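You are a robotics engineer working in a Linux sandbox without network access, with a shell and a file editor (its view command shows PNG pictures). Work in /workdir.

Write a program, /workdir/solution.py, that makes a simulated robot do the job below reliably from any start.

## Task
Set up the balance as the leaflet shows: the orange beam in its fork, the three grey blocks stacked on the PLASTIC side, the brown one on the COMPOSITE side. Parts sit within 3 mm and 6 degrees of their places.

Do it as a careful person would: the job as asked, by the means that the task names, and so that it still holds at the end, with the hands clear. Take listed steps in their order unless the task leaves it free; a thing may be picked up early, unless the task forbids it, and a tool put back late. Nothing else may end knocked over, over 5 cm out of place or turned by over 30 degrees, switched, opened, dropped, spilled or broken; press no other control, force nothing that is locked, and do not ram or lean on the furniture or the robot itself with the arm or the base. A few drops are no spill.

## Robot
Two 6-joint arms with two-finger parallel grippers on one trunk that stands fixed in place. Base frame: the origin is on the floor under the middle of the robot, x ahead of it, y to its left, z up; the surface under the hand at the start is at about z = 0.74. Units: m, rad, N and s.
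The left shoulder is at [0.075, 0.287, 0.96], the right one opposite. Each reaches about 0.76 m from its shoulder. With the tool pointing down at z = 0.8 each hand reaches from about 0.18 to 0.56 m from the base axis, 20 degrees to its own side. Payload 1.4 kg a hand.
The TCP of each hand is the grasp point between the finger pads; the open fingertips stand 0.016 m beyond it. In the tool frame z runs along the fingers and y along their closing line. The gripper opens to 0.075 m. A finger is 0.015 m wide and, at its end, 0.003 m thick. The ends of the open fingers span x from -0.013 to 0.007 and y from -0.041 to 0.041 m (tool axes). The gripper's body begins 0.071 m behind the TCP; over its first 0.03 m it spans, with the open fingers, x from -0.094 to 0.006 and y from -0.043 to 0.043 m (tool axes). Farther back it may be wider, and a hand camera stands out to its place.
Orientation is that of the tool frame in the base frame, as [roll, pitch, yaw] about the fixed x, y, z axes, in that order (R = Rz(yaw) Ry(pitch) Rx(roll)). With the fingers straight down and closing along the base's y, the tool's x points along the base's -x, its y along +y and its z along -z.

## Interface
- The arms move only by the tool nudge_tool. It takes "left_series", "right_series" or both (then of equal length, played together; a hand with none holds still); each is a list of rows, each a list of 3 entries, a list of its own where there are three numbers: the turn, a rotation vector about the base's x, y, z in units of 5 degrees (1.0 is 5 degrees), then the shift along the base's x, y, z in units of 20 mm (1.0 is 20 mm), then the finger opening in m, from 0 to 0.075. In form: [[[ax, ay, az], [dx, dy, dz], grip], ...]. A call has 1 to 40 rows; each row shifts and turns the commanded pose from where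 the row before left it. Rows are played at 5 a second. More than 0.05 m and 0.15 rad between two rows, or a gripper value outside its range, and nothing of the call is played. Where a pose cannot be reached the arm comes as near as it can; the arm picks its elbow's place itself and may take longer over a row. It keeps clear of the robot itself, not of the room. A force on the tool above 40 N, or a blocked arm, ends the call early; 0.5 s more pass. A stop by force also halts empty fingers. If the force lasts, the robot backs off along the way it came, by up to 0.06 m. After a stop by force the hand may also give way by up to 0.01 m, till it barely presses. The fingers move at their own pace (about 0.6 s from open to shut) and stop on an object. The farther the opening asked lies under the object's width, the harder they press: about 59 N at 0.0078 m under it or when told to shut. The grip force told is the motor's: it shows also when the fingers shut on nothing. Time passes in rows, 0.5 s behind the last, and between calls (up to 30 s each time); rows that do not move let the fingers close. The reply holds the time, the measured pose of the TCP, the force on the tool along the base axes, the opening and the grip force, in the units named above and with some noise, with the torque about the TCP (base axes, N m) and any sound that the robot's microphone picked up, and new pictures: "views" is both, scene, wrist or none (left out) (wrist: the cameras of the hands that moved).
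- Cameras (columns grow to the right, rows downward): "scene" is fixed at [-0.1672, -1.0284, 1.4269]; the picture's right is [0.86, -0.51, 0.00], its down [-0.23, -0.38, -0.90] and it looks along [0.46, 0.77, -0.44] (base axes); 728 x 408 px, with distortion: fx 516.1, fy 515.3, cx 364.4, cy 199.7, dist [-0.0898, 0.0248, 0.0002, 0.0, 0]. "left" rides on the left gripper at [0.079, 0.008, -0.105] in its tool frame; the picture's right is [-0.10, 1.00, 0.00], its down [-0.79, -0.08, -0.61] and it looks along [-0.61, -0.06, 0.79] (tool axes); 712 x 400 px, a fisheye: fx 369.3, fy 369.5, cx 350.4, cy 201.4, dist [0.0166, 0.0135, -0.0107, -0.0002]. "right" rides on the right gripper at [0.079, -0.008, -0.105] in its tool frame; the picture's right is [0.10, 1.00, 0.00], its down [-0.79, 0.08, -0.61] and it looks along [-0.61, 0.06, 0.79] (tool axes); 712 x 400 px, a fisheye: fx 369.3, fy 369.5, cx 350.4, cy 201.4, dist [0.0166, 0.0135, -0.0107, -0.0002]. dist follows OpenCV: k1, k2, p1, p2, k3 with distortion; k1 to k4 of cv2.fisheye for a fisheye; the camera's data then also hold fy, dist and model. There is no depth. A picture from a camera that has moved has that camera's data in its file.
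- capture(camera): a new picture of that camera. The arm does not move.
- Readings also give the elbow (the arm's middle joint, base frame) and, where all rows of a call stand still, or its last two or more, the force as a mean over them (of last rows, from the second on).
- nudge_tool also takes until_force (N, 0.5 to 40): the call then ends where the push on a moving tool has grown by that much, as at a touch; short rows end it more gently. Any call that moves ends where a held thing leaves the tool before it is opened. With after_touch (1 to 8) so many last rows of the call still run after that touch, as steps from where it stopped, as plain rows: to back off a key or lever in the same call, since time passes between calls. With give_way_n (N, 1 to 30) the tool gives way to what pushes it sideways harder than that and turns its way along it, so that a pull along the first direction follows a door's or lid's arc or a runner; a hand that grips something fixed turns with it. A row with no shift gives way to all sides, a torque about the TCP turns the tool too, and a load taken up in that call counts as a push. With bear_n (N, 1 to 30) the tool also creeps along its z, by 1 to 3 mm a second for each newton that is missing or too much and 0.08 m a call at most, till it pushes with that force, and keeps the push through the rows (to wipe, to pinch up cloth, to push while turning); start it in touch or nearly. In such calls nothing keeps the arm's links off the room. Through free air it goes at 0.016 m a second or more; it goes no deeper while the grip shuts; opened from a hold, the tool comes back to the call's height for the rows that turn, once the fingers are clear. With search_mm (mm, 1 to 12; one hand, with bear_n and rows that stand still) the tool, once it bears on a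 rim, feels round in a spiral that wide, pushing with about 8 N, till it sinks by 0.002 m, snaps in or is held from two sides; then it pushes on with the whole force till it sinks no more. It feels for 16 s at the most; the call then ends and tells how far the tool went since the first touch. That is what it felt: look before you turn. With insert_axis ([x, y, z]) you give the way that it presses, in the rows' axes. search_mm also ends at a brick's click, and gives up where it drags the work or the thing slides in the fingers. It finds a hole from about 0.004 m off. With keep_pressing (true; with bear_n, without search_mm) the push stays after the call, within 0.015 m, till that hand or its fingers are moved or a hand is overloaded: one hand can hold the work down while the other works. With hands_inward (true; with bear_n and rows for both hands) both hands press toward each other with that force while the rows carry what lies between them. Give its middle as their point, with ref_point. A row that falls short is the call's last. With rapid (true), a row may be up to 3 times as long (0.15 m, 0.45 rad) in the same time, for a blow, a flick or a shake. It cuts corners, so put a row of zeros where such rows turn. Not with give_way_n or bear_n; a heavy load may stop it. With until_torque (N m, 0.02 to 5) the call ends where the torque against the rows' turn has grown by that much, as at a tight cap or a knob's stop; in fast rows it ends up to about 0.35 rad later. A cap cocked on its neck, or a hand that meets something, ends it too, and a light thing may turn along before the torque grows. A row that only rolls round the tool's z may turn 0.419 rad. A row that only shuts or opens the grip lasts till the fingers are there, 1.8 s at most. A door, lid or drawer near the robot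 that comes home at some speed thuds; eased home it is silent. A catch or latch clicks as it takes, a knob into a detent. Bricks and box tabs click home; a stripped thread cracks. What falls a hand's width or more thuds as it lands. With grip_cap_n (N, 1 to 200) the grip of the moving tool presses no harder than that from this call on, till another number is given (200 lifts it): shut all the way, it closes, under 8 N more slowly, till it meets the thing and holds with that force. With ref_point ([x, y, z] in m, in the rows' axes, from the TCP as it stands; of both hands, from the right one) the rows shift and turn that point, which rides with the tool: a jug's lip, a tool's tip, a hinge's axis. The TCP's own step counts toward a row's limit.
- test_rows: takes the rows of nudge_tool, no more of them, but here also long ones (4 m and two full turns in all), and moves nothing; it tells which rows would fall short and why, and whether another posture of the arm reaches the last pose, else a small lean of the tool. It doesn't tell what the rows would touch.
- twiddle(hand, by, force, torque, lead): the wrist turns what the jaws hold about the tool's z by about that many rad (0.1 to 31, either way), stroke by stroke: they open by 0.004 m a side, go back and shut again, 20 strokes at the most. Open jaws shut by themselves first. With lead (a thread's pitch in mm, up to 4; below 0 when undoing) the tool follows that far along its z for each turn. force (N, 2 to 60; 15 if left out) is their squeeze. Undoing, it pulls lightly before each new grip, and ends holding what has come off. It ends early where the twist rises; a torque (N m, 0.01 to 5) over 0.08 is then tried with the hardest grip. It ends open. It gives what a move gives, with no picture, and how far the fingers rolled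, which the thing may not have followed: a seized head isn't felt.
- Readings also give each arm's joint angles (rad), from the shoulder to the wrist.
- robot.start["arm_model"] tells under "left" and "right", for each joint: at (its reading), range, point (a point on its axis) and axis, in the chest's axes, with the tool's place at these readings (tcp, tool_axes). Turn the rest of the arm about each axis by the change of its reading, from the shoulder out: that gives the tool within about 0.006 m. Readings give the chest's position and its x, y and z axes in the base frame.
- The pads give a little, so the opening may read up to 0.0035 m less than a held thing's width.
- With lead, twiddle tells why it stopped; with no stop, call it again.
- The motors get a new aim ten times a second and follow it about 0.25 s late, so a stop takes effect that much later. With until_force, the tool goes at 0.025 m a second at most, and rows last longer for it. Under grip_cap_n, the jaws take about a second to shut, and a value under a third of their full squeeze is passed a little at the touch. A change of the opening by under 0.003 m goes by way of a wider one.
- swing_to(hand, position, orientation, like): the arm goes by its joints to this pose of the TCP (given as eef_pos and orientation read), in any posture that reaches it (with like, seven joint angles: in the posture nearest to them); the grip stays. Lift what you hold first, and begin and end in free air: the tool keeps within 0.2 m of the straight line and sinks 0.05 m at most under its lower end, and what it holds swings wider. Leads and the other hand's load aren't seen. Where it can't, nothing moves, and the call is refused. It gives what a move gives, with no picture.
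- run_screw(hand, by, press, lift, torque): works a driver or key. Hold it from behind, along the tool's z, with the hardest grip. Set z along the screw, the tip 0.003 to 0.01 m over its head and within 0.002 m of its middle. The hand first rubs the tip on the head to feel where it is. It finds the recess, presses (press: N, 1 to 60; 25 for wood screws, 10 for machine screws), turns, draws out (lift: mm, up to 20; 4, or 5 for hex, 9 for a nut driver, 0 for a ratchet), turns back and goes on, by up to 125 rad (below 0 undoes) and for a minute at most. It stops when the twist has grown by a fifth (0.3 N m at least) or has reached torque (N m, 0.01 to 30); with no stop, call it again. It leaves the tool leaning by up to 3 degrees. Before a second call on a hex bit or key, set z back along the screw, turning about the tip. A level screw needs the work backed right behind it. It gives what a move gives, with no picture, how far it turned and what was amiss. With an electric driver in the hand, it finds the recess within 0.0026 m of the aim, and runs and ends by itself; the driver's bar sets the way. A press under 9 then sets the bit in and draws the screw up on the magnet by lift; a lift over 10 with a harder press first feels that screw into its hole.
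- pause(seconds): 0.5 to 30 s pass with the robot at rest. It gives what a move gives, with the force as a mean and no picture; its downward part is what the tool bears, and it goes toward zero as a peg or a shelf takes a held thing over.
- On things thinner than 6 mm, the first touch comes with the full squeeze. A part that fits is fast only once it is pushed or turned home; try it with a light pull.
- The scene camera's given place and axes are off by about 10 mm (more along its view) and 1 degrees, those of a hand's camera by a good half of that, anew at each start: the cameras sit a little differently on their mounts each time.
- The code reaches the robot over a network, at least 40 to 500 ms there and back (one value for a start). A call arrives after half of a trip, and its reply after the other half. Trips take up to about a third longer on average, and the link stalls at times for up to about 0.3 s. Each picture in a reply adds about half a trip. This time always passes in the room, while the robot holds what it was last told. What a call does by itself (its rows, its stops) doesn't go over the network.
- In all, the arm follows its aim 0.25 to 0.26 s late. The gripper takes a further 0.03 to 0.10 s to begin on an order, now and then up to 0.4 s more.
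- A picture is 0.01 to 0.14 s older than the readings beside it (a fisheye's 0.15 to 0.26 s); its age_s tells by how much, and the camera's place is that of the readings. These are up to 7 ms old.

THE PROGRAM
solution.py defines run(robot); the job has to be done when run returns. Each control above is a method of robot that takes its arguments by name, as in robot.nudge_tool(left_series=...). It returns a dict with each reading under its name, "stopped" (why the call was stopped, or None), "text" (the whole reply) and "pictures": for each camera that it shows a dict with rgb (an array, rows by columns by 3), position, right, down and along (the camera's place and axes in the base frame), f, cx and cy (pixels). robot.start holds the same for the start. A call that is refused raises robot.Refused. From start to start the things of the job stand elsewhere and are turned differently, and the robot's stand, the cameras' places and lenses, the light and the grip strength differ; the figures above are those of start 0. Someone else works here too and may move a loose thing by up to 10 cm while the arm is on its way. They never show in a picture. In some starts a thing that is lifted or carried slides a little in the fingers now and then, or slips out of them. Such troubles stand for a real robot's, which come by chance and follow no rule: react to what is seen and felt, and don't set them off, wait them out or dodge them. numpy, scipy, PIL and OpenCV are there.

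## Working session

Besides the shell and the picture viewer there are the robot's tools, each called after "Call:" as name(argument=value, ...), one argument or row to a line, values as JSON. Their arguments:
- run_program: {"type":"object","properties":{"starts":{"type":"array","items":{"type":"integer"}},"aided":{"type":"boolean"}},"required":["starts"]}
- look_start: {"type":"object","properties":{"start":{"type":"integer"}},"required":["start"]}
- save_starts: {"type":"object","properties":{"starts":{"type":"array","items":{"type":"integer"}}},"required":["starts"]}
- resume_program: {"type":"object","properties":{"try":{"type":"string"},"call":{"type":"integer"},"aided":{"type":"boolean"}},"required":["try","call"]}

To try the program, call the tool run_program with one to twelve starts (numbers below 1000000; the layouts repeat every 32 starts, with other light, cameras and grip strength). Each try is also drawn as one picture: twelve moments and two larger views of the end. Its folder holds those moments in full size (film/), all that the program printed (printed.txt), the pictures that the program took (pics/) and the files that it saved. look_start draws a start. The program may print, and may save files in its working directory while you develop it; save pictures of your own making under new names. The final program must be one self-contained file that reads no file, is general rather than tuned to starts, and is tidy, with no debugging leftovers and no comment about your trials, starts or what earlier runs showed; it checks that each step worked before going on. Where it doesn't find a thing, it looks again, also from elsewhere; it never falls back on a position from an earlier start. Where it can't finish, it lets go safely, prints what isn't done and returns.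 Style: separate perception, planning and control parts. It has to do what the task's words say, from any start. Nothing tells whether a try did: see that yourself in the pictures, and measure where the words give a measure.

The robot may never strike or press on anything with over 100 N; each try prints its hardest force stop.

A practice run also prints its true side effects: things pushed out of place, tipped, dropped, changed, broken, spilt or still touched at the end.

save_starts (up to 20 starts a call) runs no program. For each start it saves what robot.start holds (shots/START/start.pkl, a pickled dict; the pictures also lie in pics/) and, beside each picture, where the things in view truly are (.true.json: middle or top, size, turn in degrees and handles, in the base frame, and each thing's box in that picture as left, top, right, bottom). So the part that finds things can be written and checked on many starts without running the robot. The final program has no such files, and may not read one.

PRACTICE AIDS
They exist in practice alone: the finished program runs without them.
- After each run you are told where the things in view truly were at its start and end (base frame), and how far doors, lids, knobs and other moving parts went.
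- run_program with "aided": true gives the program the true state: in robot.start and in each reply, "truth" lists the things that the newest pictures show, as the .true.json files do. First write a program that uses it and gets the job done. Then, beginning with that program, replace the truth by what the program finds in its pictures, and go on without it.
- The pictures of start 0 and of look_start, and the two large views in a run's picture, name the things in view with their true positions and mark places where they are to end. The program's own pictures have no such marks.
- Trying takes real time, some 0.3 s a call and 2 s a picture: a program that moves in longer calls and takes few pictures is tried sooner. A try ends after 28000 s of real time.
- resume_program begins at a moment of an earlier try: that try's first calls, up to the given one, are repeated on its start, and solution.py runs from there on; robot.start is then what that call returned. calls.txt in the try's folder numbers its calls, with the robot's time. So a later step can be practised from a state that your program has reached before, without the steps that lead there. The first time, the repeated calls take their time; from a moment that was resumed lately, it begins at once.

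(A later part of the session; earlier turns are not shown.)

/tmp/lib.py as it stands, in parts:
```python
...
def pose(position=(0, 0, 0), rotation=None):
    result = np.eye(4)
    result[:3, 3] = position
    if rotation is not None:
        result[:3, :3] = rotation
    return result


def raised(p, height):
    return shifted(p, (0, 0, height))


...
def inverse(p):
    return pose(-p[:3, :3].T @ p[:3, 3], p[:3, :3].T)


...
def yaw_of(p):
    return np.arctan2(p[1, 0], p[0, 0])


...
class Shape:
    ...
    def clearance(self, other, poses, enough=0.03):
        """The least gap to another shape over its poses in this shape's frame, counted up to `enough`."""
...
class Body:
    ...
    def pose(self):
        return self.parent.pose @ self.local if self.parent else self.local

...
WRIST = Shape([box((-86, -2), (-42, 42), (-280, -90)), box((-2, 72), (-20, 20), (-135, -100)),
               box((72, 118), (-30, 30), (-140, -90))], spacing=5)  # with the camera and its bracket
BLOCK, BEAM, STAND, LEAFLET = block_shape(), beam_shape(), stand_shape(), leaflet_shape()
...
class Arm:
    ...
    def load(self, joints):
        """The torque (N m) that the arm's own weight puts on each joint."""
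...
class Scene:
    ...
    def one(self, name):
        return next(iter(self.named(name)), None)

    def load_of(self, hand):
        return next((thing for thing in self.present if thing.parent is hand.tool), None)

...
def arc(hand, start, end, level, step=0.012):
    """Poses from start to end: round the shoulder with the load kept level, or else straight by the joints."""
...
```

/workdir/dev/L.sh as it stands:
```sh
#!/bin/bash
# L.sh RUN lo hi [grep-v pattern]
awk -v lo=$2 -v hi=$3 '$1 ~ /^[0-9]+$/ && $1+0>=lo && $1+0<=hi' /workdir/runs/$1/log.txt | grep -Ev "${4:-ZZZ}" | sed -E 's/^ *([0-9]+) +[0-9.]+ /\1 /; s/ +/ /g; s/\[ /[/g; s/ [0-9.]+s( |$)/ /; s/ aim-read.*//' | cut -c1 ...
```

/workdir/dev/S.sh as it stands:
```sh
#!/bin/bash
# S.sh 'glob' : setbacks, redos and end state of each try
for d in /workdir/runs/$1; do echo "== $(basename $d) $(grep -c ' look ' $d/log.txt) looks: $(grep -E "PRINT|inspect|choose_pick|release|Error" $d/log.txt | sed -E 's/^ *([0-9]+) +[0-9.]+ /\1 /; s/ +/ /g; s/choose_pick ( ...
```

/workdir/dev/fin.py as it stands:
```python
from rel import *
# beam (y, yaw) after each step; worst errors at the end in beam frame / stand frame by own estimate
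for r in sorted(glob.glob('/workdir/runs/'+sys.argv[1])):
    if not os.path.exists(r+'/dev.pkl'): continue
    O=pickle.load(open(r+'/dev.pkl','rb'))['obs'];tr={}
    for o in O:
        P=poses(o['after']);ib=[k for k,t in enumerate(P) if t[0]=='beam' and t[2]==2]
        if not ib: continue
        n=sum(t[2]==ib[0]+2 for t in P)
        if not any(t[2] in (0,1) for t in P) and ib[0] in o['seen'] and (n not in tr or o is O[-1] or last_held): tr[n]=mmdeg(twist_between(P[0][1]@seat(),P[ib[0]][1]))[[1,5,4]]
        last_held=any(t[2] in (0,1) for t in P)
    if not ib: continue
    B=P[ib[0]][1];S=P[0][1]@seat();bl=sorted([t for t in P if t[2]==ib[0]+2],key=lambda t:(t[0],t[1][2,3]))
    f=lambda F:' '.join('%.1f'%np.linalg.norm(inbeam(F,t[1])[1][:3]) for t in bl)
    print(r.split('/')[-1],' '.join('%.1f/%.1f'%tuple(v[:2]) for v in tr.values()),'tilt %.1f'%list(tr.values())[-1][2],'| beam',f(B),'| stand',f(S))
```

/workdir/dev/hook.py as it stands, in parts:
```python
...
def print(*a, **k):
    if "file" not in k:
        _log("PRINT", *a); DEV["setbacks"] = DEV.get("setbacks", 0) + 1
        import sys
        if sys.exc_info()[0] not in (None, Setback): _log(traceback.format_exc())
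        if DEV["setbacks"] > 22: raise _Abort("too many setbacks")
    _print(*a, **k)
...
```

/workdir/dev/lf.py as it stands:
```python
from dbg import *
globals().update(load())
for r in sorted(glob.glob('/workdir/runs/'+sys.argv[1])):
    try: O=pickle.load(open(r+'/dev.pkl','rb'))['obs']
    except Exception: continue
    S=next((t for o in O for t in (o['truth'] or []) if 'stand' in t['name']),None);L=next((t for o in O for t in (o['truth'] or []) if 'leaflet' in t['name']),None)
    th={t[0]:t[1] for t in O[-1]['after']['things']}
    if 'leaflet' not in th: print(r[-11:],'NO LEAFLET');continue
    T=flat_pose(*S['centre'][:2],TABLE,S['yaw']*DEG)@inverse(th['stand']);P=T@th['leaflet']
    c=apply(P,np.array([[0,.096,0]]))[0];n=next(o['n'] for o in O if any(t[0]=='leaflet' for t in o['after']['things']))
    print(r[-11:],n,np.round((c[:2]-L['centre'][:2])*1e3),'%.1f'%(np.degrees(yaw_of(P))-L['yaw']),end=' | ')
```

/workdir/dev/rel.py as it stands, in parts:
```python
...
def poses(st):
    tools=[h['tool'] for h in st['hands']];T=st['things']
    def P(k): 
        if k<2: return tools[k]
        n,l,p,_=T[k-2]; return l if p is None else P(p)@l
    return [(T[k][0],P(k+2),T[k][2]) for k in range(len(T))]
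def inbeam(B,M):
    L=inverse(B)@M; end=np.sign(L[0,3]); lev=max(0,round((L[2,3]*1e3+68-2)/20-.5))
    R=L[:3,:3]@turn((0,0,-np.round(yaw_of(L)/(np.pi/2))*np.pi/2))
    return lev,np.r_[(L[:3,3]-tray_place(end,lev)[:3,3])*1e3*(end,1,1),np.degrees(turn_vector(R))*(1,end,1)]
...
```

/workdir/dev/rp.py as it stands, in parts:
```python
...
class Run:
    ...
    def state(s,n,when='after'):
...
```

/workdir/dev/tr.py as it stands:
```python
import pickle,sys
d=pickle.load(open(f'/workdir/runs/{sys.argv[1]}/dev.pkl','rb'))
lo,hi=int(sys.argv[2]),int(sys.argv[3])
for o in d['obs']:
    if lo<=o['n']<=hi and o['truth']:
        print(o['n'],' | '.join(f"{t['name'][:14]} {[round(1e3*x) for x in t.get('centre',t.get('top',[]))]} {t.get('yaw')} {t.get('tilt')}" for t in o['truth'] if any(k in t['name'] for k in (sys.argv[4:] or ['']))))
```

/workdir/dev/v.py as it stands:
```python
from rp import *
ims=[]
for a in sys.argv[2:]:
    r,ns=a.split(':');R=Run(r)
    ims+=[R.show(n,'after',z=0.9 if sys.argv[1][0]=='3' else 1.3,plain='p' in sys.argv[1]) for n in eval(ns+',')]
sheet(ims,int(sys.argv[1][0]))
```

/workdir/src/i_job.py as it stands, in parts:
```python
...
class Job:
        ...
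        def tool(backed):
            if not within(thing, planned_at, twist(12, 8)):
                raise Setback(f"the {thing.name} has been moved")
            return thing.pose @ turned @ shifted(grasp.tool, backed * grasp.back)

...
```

Call:
run_program(
  starts=[61,62,63,32,33,34,35,36,37,39,40,41],
  aided=true,
)

```text
start 61: the program ran to its end; ended at 403 s after 193 calls; force stops 0; side effects: none; picture: runs/021_start61/film.png
truly, at the start (base frame, m): orange beam middle [0.492, 0.458, 0.781], turned -15.0 degrees; plastic block middle [0.362, 0.005, 0.75], turned 2.0 degrees; plastic block middle [0.381, -0.313, 0.75], turned -125.0 degrees; plastic block middle [0.33, 0.176, 0.75], turned -38.0 degrees; composite block middle [0.41, -0.148, 0.75], turned -96.0 degrees; balance stand middle [0.477, 0.14, 0.796], turned -90.0 degrees; balance leaflet middle [0.596, -0.245, 0.873], turned -90.0 degrees
truly, at the end (base frame, m): orange beam middle [0.477, 0.14, 0.807], turned -90.0 degrees; plastic block middle [0.477, 0.265, 0.799], turned 90.0 degrees; plastic block middle [0.477, 0.265, 0.819], turned 90.0 degrees; plastic block middle [0.478, 0.265, 0.779], turned -90.0 degrees; composite block middle [0.477, 0.015, 0.781], turned -90.0 degrees; vice jaw middle [0.082, -0.63, 0.95], slid to -0.0 (shut 0.0, open 0.08); balance leaflet middle [0.596, -0.245, 0.873], turned -90.0 degrees; balance stand middle [0.477, 0.14, 0.796], turned -90.0 degrees
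truly, parts that move: vice jaw slides from 0 (shut) to 80 (open) mm: -0 at the start, -0 to -0 on the way, -0 at the end; vice screw bar turns from 0 (shut) to 200 (open) degrees: -0 at the start, -0 to -0 on the way, -0 at the end
Setback: the left camera does not show the grey where it should be.
calls 193 time 402.6 placed 5

start 62: the program ran to its end; ended at 534 s after 254 calls; force stops 0; side effects: none; picture: runs/021_start62/film.png
truly, at the start (base frame, m): orange beam middle [0.618, 0.323, 0.781], turned 171.0 degrees; plastic block middle [0.437, -0.185, 0.75], turned -49.0 degrees; plastic block middle [0.456, -0.454, 0.75], turned -15.0 degrees; plastic block middle [0.449, 0.021, 0.75], turned 49.0 degrees; composite block middle [0.469, -0.316, 0.75], turned -33.0 degrees; vice jaw middle [0.182, -0.78, 0.95], slid to -0.0 (shut 0.0, open 0.08); vice screw bar middle [0.108, -0.78, 0.926], turned to -0.0 degrees (shut 0.0, open 200.0); balance stand middle [0.577, -0.01, 0.796], turned -90.0 degrees
truly, at the end (base frame, m): orange beam middle [0.577, -0.01, 0.807], turned 90.0 degrees; plastic block middle [0.577, 0.115, 0.8], turned 90.0 degrees; plastic block middle [0.577, 0.115, 0.82], turned 90.0 degrees; plastic block middle [0.577, 0.115, 0.78], turned 90.0 degrees; composite block middle [0.575, -0.135, 0.78], turned -91.0 degrees; vice jaw middle [0.182, -0.78, 0.95], slid to -0.0 (shut 0.0, open 0.08); balance leaflet middle [0.677, -0.397, 0.873], turned -90.0 degrees
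truly, parts that move: vice jaw slides from 0 (shut) to 80 (open) mm: -0 at the start, -0 to -0 on the way, -0 at the end; vice screw bar turns from 0 (shut) to 200 (open) degrees: -0 at the start, -0 to -0 on the way, -0 at the end
calls 254 time 533.6 placed 5

start 63: the program ran to its end; ended at 389 s after 182 calls; force stops 0; side effects: none; picture: runs/021_start63/film.png
truly, at the start (base frame, m): orange beam middle [0.619, 0.286, 0.781], turned 121.0 degrees; plastic block middle [0.437, -0.243, 0.75], turned -18.0 degrees; plastic block middle [0.515, -0.556, 0.75], turned 1.0 degrees; plastic block middle [0.435, -0.103, 0.75], turned 178.0 degrees; composite block middle [0.454, -0.366, 0.75], turned 21.0 degrees; vice jaw middle [0.182, -0.83, 0.95], slid to -0.0 (shut 0.0, open 0.08); vice screw bar middle [0.107, -0.83, 0.926], turned to -0.0 degrees (shut 0.0, open 200.0); balance stand middle [0.577, -0.06, 0.796], turned -90.0 degrees
truly, at the end (base frame, m): orange beam middle [0.577, -0.06, 0.807], turned 90.0 degrees; plastic block middle [0.578, 0.065, 0.799], turned -89.0 degrees; plastic block middle [0.577, 0.065, 0.819], turned 91.0 degrees; plastic block middle [0.576, 0.065, 0.779], turned -90.0 degrees; composite block middle [0.577, -0.185, 0.781], turned 90.0 degrees; balance leaflet middle [0.687, -0.447, 0.873], turned -91.0 degrees
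truly, parts that move: vice jaw slides from 0 (shut) to 80 (open) mm: -0 at the start, -0 to -0 on the way, -0 at the end; vice screw bar turns from 0 (shut) to 200 (open) degrees: -0 at the start, -0 to -0 on the way, -0 at the end
calls 182 time 389.3 placed 5

start 32: the program ran to its end; ended at 431 s after 179 calls; force stops 0; side effects: none; picture: runs/021_start32/film.png
truly, at the start (base frame, m): orange beam middle [0.529, 0.431, 0.781], turned -164.0 degrees; plastic block middle [0.392, 0.015, 0.75], turned 25.0 degrees; plastic block middle [0.405, -0.225, 0.75], turned -157.0 degrees; plastic block middle [0.386, 0.178, 0.75], turned -74.0 degrees; composite block middle [0.431, -0.35, 0.75], turned 138.0 degrees; balance stand middle [0.527, 0.14, 0.796], turned -90.0 degrees; balance leaflet middle [0.646, -0.245, 0.873], turned -90.0 degrees
truly, at the end (base frame, m): orange beam middle [0.527, 0.14, 0.807], turned 90.0 degrees; plastic block middle [0.528, 0.265, 0.8], turned 90.0 degrees; plastic block middle [0.529, 0.264, 0.82], turned -91.0 degrees; plastic block middle [0.528, 0.265, 0.78], turned -90.0 degrees; composite block middle [0.526, 0.015, 0.78], turned 90.0 degrees; vice jaw middle [0.132, -0.63, 0.95], slid to -0.0 (shut 0.0, open 0.08); vice screw bar middle [0.058, -0.63, 0.926], turned to -0.0 degrees (shut 0.0, open 200.0); balance stand middle [0.527, 0.14, 0.796], turned -90.0 degrees; balance leaflet middle [0.651, -0.244, 0.873], turned -89.0 degrees
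truly, parts that move: vice jaw slides from 0 (shut) to 80 (open) mm: -0 at the start, -0 to -0 on the way, -0 at the end; vice screw bar turns from 0 (shut) to 200 (open) degrees: -0 at the start, -0 to -0 on the way, -0 at the end
Setback: the right camera does not show the brown where it should be.
calls 179 time 430.9 placed 5

start 33: the program ran to its end; ended at 500 s after 238 calls; force stops 0; side effects: none; picture: runs/021_start33/film.png
truly, at the start (base frame, m): orange beam middle [0.681, 0.388, 0.781], turned -50.0 degrees; plastic block middle [0.493, -0.167, 0.75], turned 158.0 degrees; plastic block middle [0.557, -0.442, 0.75], turned -75.0 degrees; plastic block middle [0.489, -0.059, 0.75], turned 70.0 degrees; composite block middle [0.497, -0.286, 0.75], turned -127.0 degrees; vice jaw middle [0.232, -0.73, 0.95], slid to -0.0 (shut 0.0, open 0.08); vice screw bar middle [0.158, -0.73, 0.926], turned to -0.0 degrees (shut 0.0, open 200.0); balance stand middle [0.627, 0.04, 0.796], turned -90.0 degrees
truly, at the end (base frame, m): orange beam middle [0.628, 0.04, 0.807], turned -90.0 degrees; plastic block middle [0.628, 0.165, 0.8], turned 90.0 degrees; plastic block middle [0.63, 0.165, 0.819], turned -90.0 degrees; plastic block middle [0.627, 0.165, 0.78], turned 90.0 degrees; composite block middle [0.628, -0.085, 0.78], turned -90.0 degrees; vice jaw middle [0.232, -0.73, 0.95], slid to -0.0 (shut 0.0, open 0.08); vice screw bar middle [0.158, -0.73, 0.926], turned to -0.0 degrees (shut 0.0, open 200.0)
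truly, parts that move: vice jaw slides from 0 (shut) to 80 (open) mm: -0 at the start, -0 to -0 on the way, -0 at the end; vice screw bar turns from 0 (shut) to 200 (open) degrees: -0 at the start, -0 to -0 on the way, -0 at the end
calls 238 time 499.9 placed 5

start 34: the program ran to its end; ended at 498 s after 231 calls; force stops 0; side effects: none; picture: runs/021_start34/film.png
truly, at the start (base frame, m): orange beam middle [0.641, 0.389, 0.781], turned 127.0 degrees; plastic block middle [0.439, -0.108, 0.75], turned 102.0 degrees; plastic block middle [0.495, -0.351, 0.75], turned 34.0 degrees; plastic block middle [0.44, 0.038, 0.75], turned -117.0 degrees; composite block middle [0.45, -0.211, 0.75], turned -88.0 degrees; balance stand middle [0.577, -0.01, 0.796], turned -90.0 degrees
truly, at the end (base frame, m): orange beam middle [0.578, -0.01, 0.807], turned 90.0 degrees; plastic block middle [0.577, 0.114, 0.8], turned 90.0 degrees; plastic block middle [0.579, 0.114, 0.82], turned 89.0 degrees; plastic block middle [0.578, 0.115, 0.78], turned -90.0 degrees; composite block middle [0.576, -0.135, 0.78], turned -90.0 degrees; vice jaw middle [0.182, -0.78, 0.95], slid to -0.0 (shut 0.0, open 0.08); balance leaflet middle [0.696, -0.395, 0.873], turned -90.0 degrees
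truly, parts that move: vice jaw slides from 0 (shut) to 80 (open) mm: -0 at the start, -0 to -0 on the way, -0 at the end; vice screw bar turns from 0 (shut) to 200 (open) degrees: -0 at the start, -0 to -0 on the way, -0 at the end
Setback: the right camera does not show the brown where it should be.
Setback: the left arm was stopped (stopped in row 8 (left hand): the held thing left the tool; the commanded pose is now the measured one).
calls 231 time 497.9 placed 5

start 35: the program ran to its end; ended at 406 s after 169 calls; force stops 0; side effects: none; picture: runs/021_start35/film.png
truly, at the start (base frame, m): orange beam middle [0.475, 0.303, 0.781], turned -47.0 degrees; plastic block middle [0.426, -0.354, 0.75], turned 169.0 degrees; plastic block middle [0.327, -0.203, 0.75], turned 133.0 degrees; plastic block middle [0.314, 0.025, 0.75], turned -107.0 degrees; composite block middle [0.373, -0.553, 0.75], turned 81.0 degrees; balance stand middle [0.477, -0.06, 0.796], turned -90.0 degrees; balance leaflet middle [0.596, -0.445, 0.873], turned -90.0 degrees
truly, at the end (base frame, m): orange beam middle [0.476, -0.06, 0.807], turned -90.0 degrees; plastic block middle [0.477, 0.065, 0.8], turned 90.0 degrees; plastic block middle [0.477, 0.064, 0.78], turned 90.0 degrees; plastic block middle [0.477, 0.065, 0.82], turned -91.0 degrees; composite block middle [0.476, -0.185, 0.78], turned 90.0 degrees; balance leaflet middle [0.596, -0.445, 0.873], turned -90.0 degrees
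truly, parts that move: vice jaw slides from 0 (shut) to 80 (open) mm: -0 at the start, -0 to -0 on the way, -0 at the end
Setback: the left camera does not show the beam where it should be.
calls 169 time 405.4 placed 5

start 36: the program ran to its end; ended at 388 s after 190 calls; force stops 0; side effects: none; picture: runs/021_start36/film.png
truly, at the start (base frame, m): orange beam middle [0.528, 0.308, 0.781], turned -129.0 degrees; plastic block middle [0.405, -0.239, 0.75], turned -25.0 degrees; plastic block middle [0.391, -0.462, 0.75], turned -80.0 degrees; plastic block middle [0.373, -0.008, 0.75], turned -148.0 degrees; composite block middle [0.429, -0.34, 0.75], turned 90.0 degrees; balance stand middle [0.527, -0.06, 0.796], turned -90.0 degrees; balance leaflet middle [0.646, -0.445, 0.873], turned -90.0 degrees
truly, at the end (base frame, m): orange beam middle [0.527, -0.06, 0.807], turned 90.0 degrees; plastic block middle [0.527, 0.065, 0.799], turned -90.0 degrees; plastic block middle [0.527, 0.065, 0.819], turned -90.0 degrees; plastic block middle [0.527, 0.065, 0.779], turned -90.0 degrees; composite block middle [0.527, -0.185, 0.781], turned 90.0 degrees; balance leaflet middle [0.646, -0.445, 0.873], turned -90.0 degrees
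truly, parts that move: vice jaw slides from 0 (shut) to 80 (open) mm: -0 at the start, -0 to -0 on the way, -0 at the end
calls 190 time 388.5 placed 5

start 37: the program ran to its end; ended at 423 s after 171 calls; force stops 0; side effects: none; picture: runs/021_start37/film.png
truly, at the start (base frame, m): orange beam middle [0.543, 0.328, 0.781], turned 179.0 degrees; plastic block middle [0.33, -0.175, 0.75], turned 2.0 degrees; plastic block middle [0.386, -0.512, 0.75], turned 162.0 degrees; plastic block middle [0.32, -0.06, 0.75], turned -178.0 degrees; composite block middle [0.427, -0.301, 0.75], turned 14.0 degrees; balance leaflet middle [0.596, -0.445, 0.873], turned -90.0 degrees; balance stand middle [0.477, -0.06, 0.796], turned -90.0 degrees
truly, at the end (base frame, m): orange beam middle [0.477, -0.06, 0.807], turned 90.0 degrees; plastic block middle [0.477, 0.063, 0.801], turned 90.0 degrees; plastic block middle [0.477, 0.065, 0.821], turned -90.0 degrees; plastic block middle [0.477, 0.066, 0.781], turned -90.0 degrees; composite block middle [0.476, -0.185, 0.779], turned 90.0 degrees; balance leaflet middle [0.596, -0.445, 0.873], turned -90.0 degrees
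Setback: the left camera does not show the grey where it should be.
calls 171 time 422.9 placed 5

start 39: the program ran to its end; ended at 780 s after 329 calls; force stops 0; side effects: none; picture: runs/021_start39/film.png
truly, at the start (base frame, m): orange beam middle [0.41, 0.374, 0.781], turned -75.0 degrees; plastic block middle [0.418, -0.447, 0.75], turned 92.0 degrees; plastic block middle [0.417, -0.25, 0.75], turned -23.0 degrees; plastic block middle [0.317, 0.001, 0.75], turned -82.0 degrees; composite block middle [0.342, -0.132, 0.75], turned 94.0 degrees; balance stand middle [0.477, 0.04, 0.796], turned -90.0 degrees; balance leaflet middle [0.596, -0.345, 0.873], turned -90.0 degrees
truly, at the end (base frame, m): orange beam middle [0.476, 0.04, 0.807], turned -90.0 degrees; plastic block middle [0.477, 0.165, 0.821], turned -90.0 degrees; plastic block middle [0.477, 0.165, 0.801], turned -90.0 degrees; plastic block middle [0.477, 0.165, 0.781], turned -90.0 degrees; composite block middle [0.476, -0.085, 0.779], turned -90.0 degrees; balance leaflet middle [0.596, -0.345, 0.873], turned -90.0 degrees; vice jaw middle [0.082, -0.73, 0.95], slid to -0.0 (shut 0.0, open 0.08); vice screw bar middle [0.008, -0.73, 0.926], turned to -0.0 degrees (shut 0.0, open 200.0)
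truly, parts that move: vice jaw slides from 0 (shut) to 80 (open) mm: -0 at the start, -0 to -0 on the way, -0 at the end; vice screw bar turns from 0 (shut) to 200 (open) degrees: -0 at the start, -0 to -0 on the way, -0 at the end
Setback: the left arm was stopped (stopped in row 13 (left hand): the held thing left the tool; the commanded pose is now the measured one).
calls 329 time 779.5 placed 5

start 40: the program ran to its end; ended at 444 s after 190 calls; force stops 0; side effects: none; picture: runs/021_start40/film.png
truly, at the start (base frame, m): orange beam middle [0.34, 0.248, 0.781], turned 88.0 degrees; plastic block middle [0.332, -0.147, 0.75], turned -33.0 degrees; plastic block middle [0.371, -0.388, 0.75], turned -16.0 degrees; plastic block middle [0.332, 0.024, 0.75], turned -40.0 degrees; composite block middle [0.369, -0.274, 0.75], turned -46.0 degrees; balance stand middle [0.477, 0.04, 0.796], turned -90.0 degrees; balance leaflet middle [0.596, -0.345, 0.873], turned -90.0 degrees
truly, at the end (base frame, m): orange beam middle [0.478, 0.04, 0.807], turned 90.0 degrees; plastic block middle [0.478, 0.166, 0.8], turned 90.0 degrees; plastic block middle [0.478, 0.164, 0.82], turned -90.0 degrees; plastic block middle [0.478, 0.165, 0.78], turned 90.0 degrees; composite block middle [0.477, -0.085, 0.78], turned -90.0 degrees; balance leaflet middle [0.596, -0.345, 0.873], turned -90.0 degrees; vice jaw middle [0.082, -0.73, 0.95], slid to -0.0 (shut 0.0, open 0.08); vice screw bar middle [0.008, -0.73, 0.926], turned to -0.0 degrees (shut 0.0, open 200.0)
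truly, parts that move: vice jaw slides from 0 (shut) to 80 (open) mm: -0 at the start, -0 to -0 on the way, -0 at the end; vice screw bar turns from 0 (shut) to 200 (open) degrees: -0 at the start, -0 to -0 on the way, -0 at the end
Setback: the left camera does not show the grey where it should be.
calls 190 time 443.4 placed 5

start 41: the program ran to its end; ended at 456 s after 204 calls; force stops 0; side effects: none; picture: runs/021_start41/film.png
truly, at the start (base frame, m): orange beam middle [0.465, 0.462, 0.781], turned 117.0 degrees; plastic block middle [0.383, -0.057, 0.75], turned 80.0 degrees; plastic block middle [0.36, -0.264, 0.75], turned -166.0 degrees; plastic block middle [0.396, 0.037, 0.75], turned -59.0 degrees; composite block middle [0.468, -0.261, 0.75], turned 130.0 degrees; balance stand middle [0.527, 0.09, 0.796], turned -90.0 degrees; balance leaflet middle [0.646, -0.295, 0.873], turned -90.0 degrees
truly, at the end (base frame, m): orange beam middle [0.527, 0.09, 0.807], turned 90.0 degrees; plastic block middle [0.527, 0.216, 0.8], turned 90.0 degrees; plastic block middle [0.528, 0.215, 0.82], turned 90.0 degrees; plastic block middle [0.528, 0.216, 0.78], turned -90.0 degrees; composite block middle [0.526, -0.035, 0.78], turned 90.0 degrees; vice jaw middle [0.132, -0.68, 0.95], slid to -0.0 (shut 0.0, open 0.08); vice screw bar middle [0.058, -0.68, 0.926], turned to -0.0 degrees (shut 0.0, open 200.0); balance leaflet middle [0.646, -0.295, 0.873], turned -90.0 degrees
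truly, parts that move: vice jaw slides from 0 (shut) to 80 (open) mm: -0 at the start, -0 to -0 on the way, -0 at the end; vice screw bar turns from 0 (shut) to 200 (open) degrees: -0 at the start, -0 to -0 on the way, -0 at the end
Setback: the left camera does not show the beam where it should be.
calls 204 time 455.5 placed 5
```

```bash
cd /workdir; dev/S.sh '021*' | sed 's/camera does not show the/NS/g'; cd dev; python fin.py '021*'; python lf.py '021*'; cd ..; echo; for r in runs/02[01]*; do python dev/tr.py $(basename $r) 0 900 leaflet | awk -v r=$(basename $r) 'NF>1{k=$4$5$6$7$8; if(k!=p&&p!="")print r,l,"->",$0; p=k; l=$1}'; done
```

```text
== 021_start32 67 looks:  18l0be+ 48r2br 55 ! right NS brown. 57?be 61r0br+ 88l0gr+ 118l0gr+ 145l0gr+ 175?gr
== 021_start33 91 looks:  18l4be+ 42?be 45l4be+ 74r0br+ 102l0gr+ 130r0gr_ 151l0gr+ 178r0gr_ 203l0gr+ 234?gr
== 021_start34 89 looks:  18l4be+ 46?be 49r0br 56 ! right NS brown. 58r0br+ 82l0gr_ 102l0gr+ 133l0gr+ 156r0gr_ 179l1gr 195 ! left SLIP 198l1gr+ 227?gr
== 021_start35 65 looks:  18l1be 24 ! left NS beam. 26l1be+ 50r0br+ 75r0gr+ 111r0gr+ 135l9gr+ 165?gr
== 021_start36 72 looks:  18l0be_ 42l12be+ 66r0br+ 93l0gr+ 126r0gr+ 156r0gr+ 186?gr
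== 021_start37 65 looks:  18l1be+ 43r0br+ 68l0gr+ 96l0gr 102 ! left NS grey. 108l0gr+ 133r0gr+ 167?gr
== 021_start39 126 looks:  18l0be+ 43r2br_ 63l0br 78 ! left SLIP 81?be 84r2br_ 106?be 109l0be+ 134l0br+ 165l2gr_ 186l0gr+ 224r0gr_ 246l0gr+ 277r0gr_ 297?br 300l0gr+ 325?gr
== 021_start40 71 looks:  18l0be+ 43r0br+ 70l0gr 77 ! left NS grey. 79l0gr+ 108l0gr+ 132r0gr_ 156l0gr+ 186?gr
== 021_start41 79 looks:  18l10be 24 ! left NS beam. 26l10be+ 52r0br_ 73r0br+ 99l0gr+ 124l0gr+ 147r0gr_ 171l1gr+ 200?gr
== 021_start61 74 looks:  18l0be+ 43r0br+ 72l0gr+ 100l0gr 106 ! left NS grey. 108l0gr+ 134r0gr_ 156l0gr+ 189?gr
== 021_start62 96 looks:  18l12be+ 47?be 50r3be+ 75r0br+ 104l0gr+ 135r0gr_ 155l0gr+ 194r0gr_ 220l0gr+ 250?gr
== 021_start63 64 looks:  18l4be+ 54r0br+ 88l0gr+ 118r1gr+ 144r1gr+ 178?gr
021_start32 -0.2/-0.2 -0.1/-0.1 0.1/-0.5 -0.1/-0.5 0.3/-0.4 tilt 0.1 | beam 1.2 1.1 0.5 0.9 | stand 1.7 0.1 1.0 1.7
021_start33 1.2/0.3 0.4/0.1 0.1/0.2 0.2/0.2 0.2/-0.0 tilt -0.2 | beam 0.7 1.2 0.7 1.7 | stand 0.9 0.9 0.8 2.0
021_start34 3.7/-1.6 0.9/0.4 0.3/-0.4 0.3/-0.2 0.2/-0.5 tilt 0.0 | beam 1.3 1.3 2.0 1.4 | stand 2.0 0.6 0.7 2.0
021_start35 -0.6/-0.2 -0.9/0.1 -0.9/-0.1 -0.9/-0.0 -0.5/-0.1 tilt 0.1 | beam 1.6 1.0 1.6 1.2 | stand 2.2 0.4 2.1 0.7
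021_start36 0.2/-0.0 0.2/0.1 0.1/-0.1 0.1/-0.1 0.5/0.2 tilt -0.0 | beam 1.7 1.3 1.9 1.9 | stand 0.6 0.8 1.5 1.6
021_start37 -0.0/0.0 -0.2/-0.0 -0.3/-0.3 -0.4/-0.3 0.0/-0.1 tilt 0.9 | beam 0.5 1.1 2.6 0.6 | stand 2.1 2.1 2.9 2.0
021_start39 -2.1/-0.1 -0.2/-0.1 -1.0/-0.3 -1.6/-0.1 -0.8/-0.1 tilt 0.2 | beam 1.3 0.4 0.8 1.0 | stand 2.0 0.7 0.9 1.1
021_start40 0.5/-0.2 0.4/-0.1 0.5/-0.4 0.9/-0.6 0.4/-0.4 tilt -0.1 | beam 0.6 1.2 1.2 0.6 | stand 1.0 0.4 1.0 1.0
021_start41 -0.1/0.2 -0.5/0.6 -0.4/-0.1 -0.1/0.0 -0.3/0.0 tilt -0.0 | beam 0.9 1.3 0.6 0.9 | stand 1.0 1.2 0.9 0.7
021_start61 -0.0/0.0 -0.1/0.2 -0.1/-0.2 -0.6/0.1 -0.0/-0.2 tilt -0.3 | beam 0.1 0.3 1.7 0.8 | stand 0.8 0.9 1.3 0.8
021_start62 0.9/0.1 -0.4/0.2 -0.5/-0.2 -0.7/0.1 -0.4/-0.3 tilt -0.3 | beam 1.4 1.1 1.2 0.2 | stand 2.6 1.2 1.2 1.0
021_start63 0.3/-0.1 0.2/0.1 0.0/0.1 -0.1/0.1 0.1/0.1 tilt -0.3 | beam 0.6 1.4 0.9 0.5 | stand 1.0 1.4 1.2 0.6
021_start32 8 [ 5. -8.] -0.6 | 021_start33 8 [ 7. -8.] -0.4 | 021_start34 15 [ 6. -6.] 0.1 | 021_start35 13 [ 5. -6.] 0.0 | 021_start36 15 [ 15. -15.] -0.1 | 021_start37 10 [ 5. -7.] 0.0 | 021_start39 10 [ 5. -6.] -0.0 | 021_start40 10 [ 5. -5.] 0.0 | 021_start41 8 [ 6. -7.] 0.0 | 021_start61 8 [ 4. -6.] -0.0 | 021_start62 10 [ 7. -7.] -0.7 | 021_start63 10 [ 7. -8.] 0.2 | 
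021_start32 71 -> 74 balance leafle [651, -244, 873] -89.0 0
```

```bash
cd /workdir && dev/L.sh 021_start32 57 76 "move" | sed -E 's/ st:.*\| beam/ | beam/; s/ inhand.*//'; cd dev; export OMP_NUM_THREADS=1; python v.py 2 021_start32:71,74; cat > lf4.py <<'EOF'
from rp import *
R=Run('021_start32');sc,h=R.state(71);pl=R.job.planner;L=sc.one('leaflet');print('leaflet',L.pose[:3,3]*1e3,np.degrees(yaw_of(L.pose)),'stand',sc.one('stand').pose[:3,3]*1e3)
t0=h.tool.pose;load=sc.load_of(h);sc2,h2=R.state(74);t1=h2.tool.pose
a=arc(h,raised(t0,0),t1,True)
for nm,sh,loc in (('fingers',h.tool.shape,np.eye(4)),('wrist',WRIST,np.eye(4)),('load',BLOCK,load.local)):
    print(nm,[round(1e3*LEAFLET.clearance(sh,inverse(L.pose)@t@loc,0.1)) for t in a[::3]])
EOF
python lf4.py
```

```text
57 look r [0. 0. 0. 0. 0. 0.] br:1.00/111 
57 inspect beam
57 route [269.3 406.9 1001.5] [269.3 406.9 1001.5] [463.3 177.6 947.2] -> [463.3 177.6 947.2] 
57 route [439.8 -311.5 852.7] [457.3 -275.6 902.7] [250.4 -372.1 999.1] -> [290.3 -373.5 999.1] 
58 route [269.3 406.9 1001.5] [269.3 406.9 1001.5] [463.3 177.6 947.2] -> [463.3 177.6 947.2] 
61 look l [-0.7 1. -0.1 -0.3 0. 0.1] | beam [-0.2 -0.1 0.1 0.1 -0.1 -0.2]
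61 review 1 placed be[-0.2 -0.1 0.1 0.1 -0.1 -0.2] 
61 fetch the brown block on the COMPOSITE tray
61 choose_pick right brown at [488. -309.7 750. ] grasp 0 turned -26 
61 route [462.5 177.9 949.6] [462.5 177.9 949.6] [271. 403.9 999.9] -> [271. 403.9 999.9] 
62 route [291.1 -373.4 1000.3] [291.1 -373.4 1000.3] [392.2 -331.8 856.8] -> [451.8 -339. 806.8] 
65 look r [0. 0.5 0.5 0. 0.4 0.1] | beam [-0.1 0. -0. -0.3 -0.1 -0.3]
67 look r [1.8 -0.5 1.1 -0. 0.3 0.1] | beam [-1.1 0.4 -0.5 -0.2 -0.1 -0.2]
69 look r [0.9 -0.1 0.2 -0. -0. 0. ] | beam [-0.8 0.3 -0.4 -0.3 -0.1 -0.2]
69 align True [-0.2 -0.5 1.2 -0. 0.5 0.8] 
71 look r [-0.5 -0.1 -0.4 0.1 -0.1 0. ] | beam [-0.3 0.1 -0.2 -0.1 -0.1 -0.1]
71 align True [-1. -1.2 0.1 0.1 0.2 0.2] 
71 take right brown 
72 shut 45.2 
74 look r [0.6 -0.2 0.9 -0.2 0.1 0. ] | beam [-0.7 0.2 -0.4 -0.3 -0.1 0. ]
74 deliver right the brown block on the COMPOSITE tray
74 route [467.1 -333.2 785.3] [427.3 -329. 835.3] [441.9 12.3 835.3] -> [473.3 37.1 819.9] 
76 look r [1.3 -1. -1.1 0.2 0.1 -0.2] | beam [0. -0.5 0.3 -0.1 -0.1 -0.2] load [-33.7 -24.2 39.6 0.2 1.1 0.4]
leaflet [ 551.67 -229.53  740.03] -89.03707860298516 stand [512.96 161.87 740.  ]Traceback (most recent call last):
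  File "/workdir/dev/lf4.py", line 5, in <module>
    for nm,sh,loc in (('fingers',h.tool.shape,np.eye(4)),('wrist',WRIST,np.eye(4)),('load',BLOCK,load.local)):
                                                                                                 ^^^^^^^^^^
AttributeError: 'NoneType' object has no attribute 'local'
```

View /tmp/a.png

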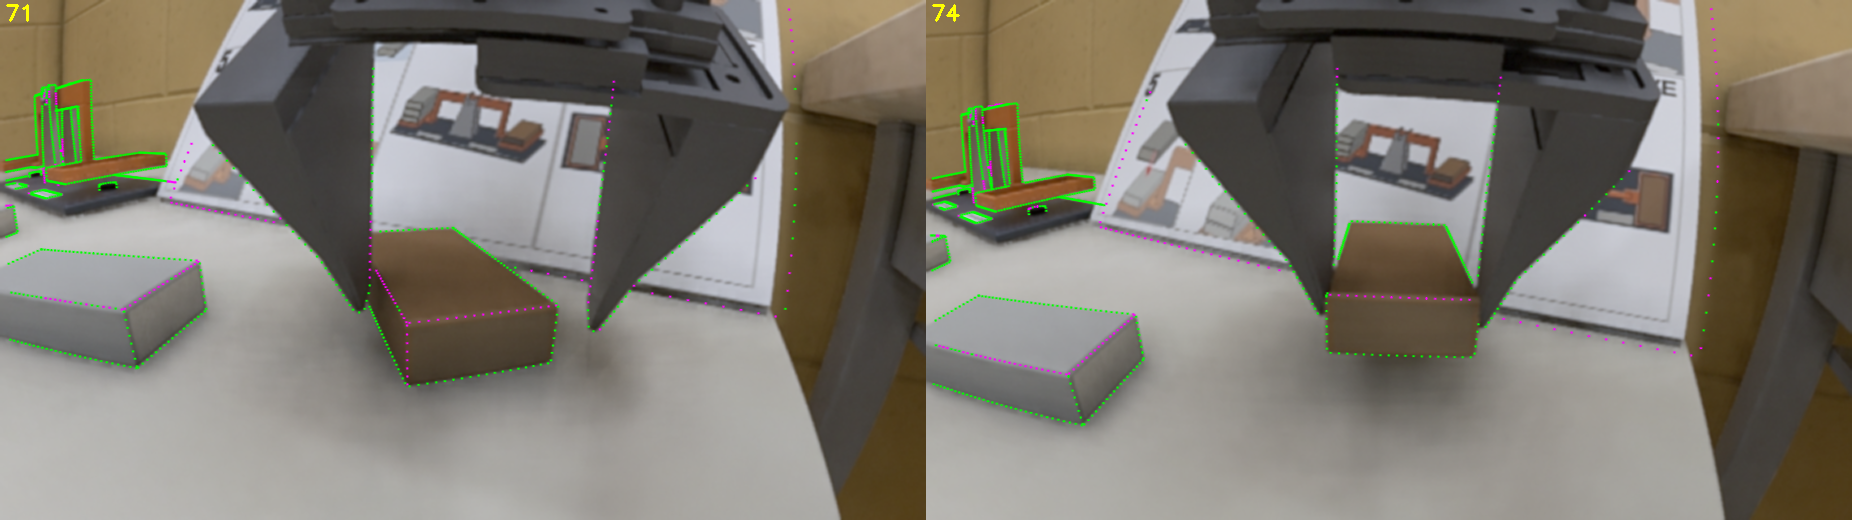

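```bash
cd /workdir/dev; export OMP_NUM_THREADS=1; cat > st.py <<'EOF'
from rel import *
import collections
rows=collections.defaultdict(list)
for r in sorted(x for g in sys.argv[1].split(',') for x in glob.glob('/workdir/runs/'+g)):
    O=pickle.load(open(r+'/dev.pkl','rb'))['obs']
    for i,(a,b) in enumerate(zip(O,O[1:])):
        A,Bq=poses(a['after']),poses(b['after'])
        if len(A)!=len(Bq): continue
        ib=[k for k,t in enumerate(A) if t[0]=='beam']
        for k,(x,y) in enumerate(zip(A,Bq)):
            if ib and x[2] in (0,1) and y[2]==ib[0]+2:
                l,m=inbeam(A[ib[0]][1],x[1]);l2,m2=inbeam(Bq[ib[0]][1],y[1]);later=[]
                for c in O[i+1:]:
                    C=poses(c['after'])
                    if len(C)!=len(A) or C[k][0]!=x[0] or C[k][2]!=y[2]: break
                    if k in c['seen']: later.append(inbeam(C[ib[0]][1],C[k][1])[1][:2])
                if later: rows[x[0],l].append((r[-7:],a['side'][0],m[:3],m2[:2],np.median(later,0),later[-1]))
for k,v in rows.items():
    H,F,M,L=(np.array([x[i] for x in v]) for i in (2,3,4,5));s=np.array([x[1] for x in v])
    print(k,len(v),'held',H.mean(0),H.std(0),'first',F.mean(0),F.std(0),'median',M.mean(0),M.std(0),'med-held',(M-H[:,:2]).mean(0),(M-H[:,:2]).std(0),'last-med',(L-M).mean(0),(L-M).std(0))
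    print('    big:',*[f"{x[0]}{x[1]} {x[2]}>{x[3]}>{x[4]}" for x in v if np.linalg.norm(x[4])>1.6])
EOF
python st.py '020*,021*' | sed -E 's/\[ +/[/g; s/ +/ /g; s/ \]/]/g'
```

```text
('brown', 0) 24 held [-0.4 -0.1 0.5] [0.4 0.4 0.3] first [-0.3 -0.4] [0.3 0.4] median [-0.5 -0.8] [0.4 0.4] med-held [-0.1 -0.8] [0.3 0.4] last-med [0.2 -0.1] [0.3 0.4]
 big: start34r [-0.6 -0.3 0.1]>[-0.4 -0.7]>[-0.6 -1.6]
('grey', 0) 24 held [0.1 -0.4 0.6] [0.5 0.5 0.5] first [-0. -0.3] [0.5 0.4] median [-0.1 -0.5] [0.5 0.6] med-held [-0.2 -0.2] [0.3 0.5] last-med [0. -0.2] [0.2 0.2]
 big:
('grey', 1) 25 held [0.1 0.1 1.3] [0.3 0.6 0.7] first [-0.1 -0.5] [0.6 0.9] median [-0.1 -0.9] [0.6 0.9] med-held [-0.3 -1.] [0.4 0.7] last-med [-0.1 0.4] [0.3 2.2]
 big: start48l [-0.2 -0.6 1.4]>[-0.4 -1.4]>[-0.4 -2.4] start53l [-0.2 -0.6 2.]>[-0.8 -0.6]>[-0.9 -1.9] start59l [0.1 1. 1.9]>[-0.4 2.3]>[-0.5 2.2] start60l [0.3 -0.1 0.9]>[0.2 -1.4]>[0.3 -1.6] start34l [0.1 -0.3 1.6]>[-0.5 -1.5]>[-0.6 -1.9] start37l [-0.1 0.5 1.9]>[-2. -0.8]>[-2.1 -1.4] start40l [1.1 -0.6 1.3]>[0.8 -1.5]>[0.8 -1.5]
('grey', 2) 26 held [-0.1 0. 0.3] [0.5 0.6 0.5] first [-0. 0.1] [0.6 0.8] median [0. 0.1] [0.6 0.8] med-held [0.1 0.] [0.2 0.5] last-med [0. 0.] [0.2 0.4]
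 big: start57l [-0.5 0.9 1.]>[-1. 1.9]>[-1.1 1.6] start34l [-1. 0.1 0.7]>[-1.4 1.3]>[-1.4 0.8] start36r [0.2 -1.4 0.2]>[0.5 -1.7]>[0.3 -1.8]
```

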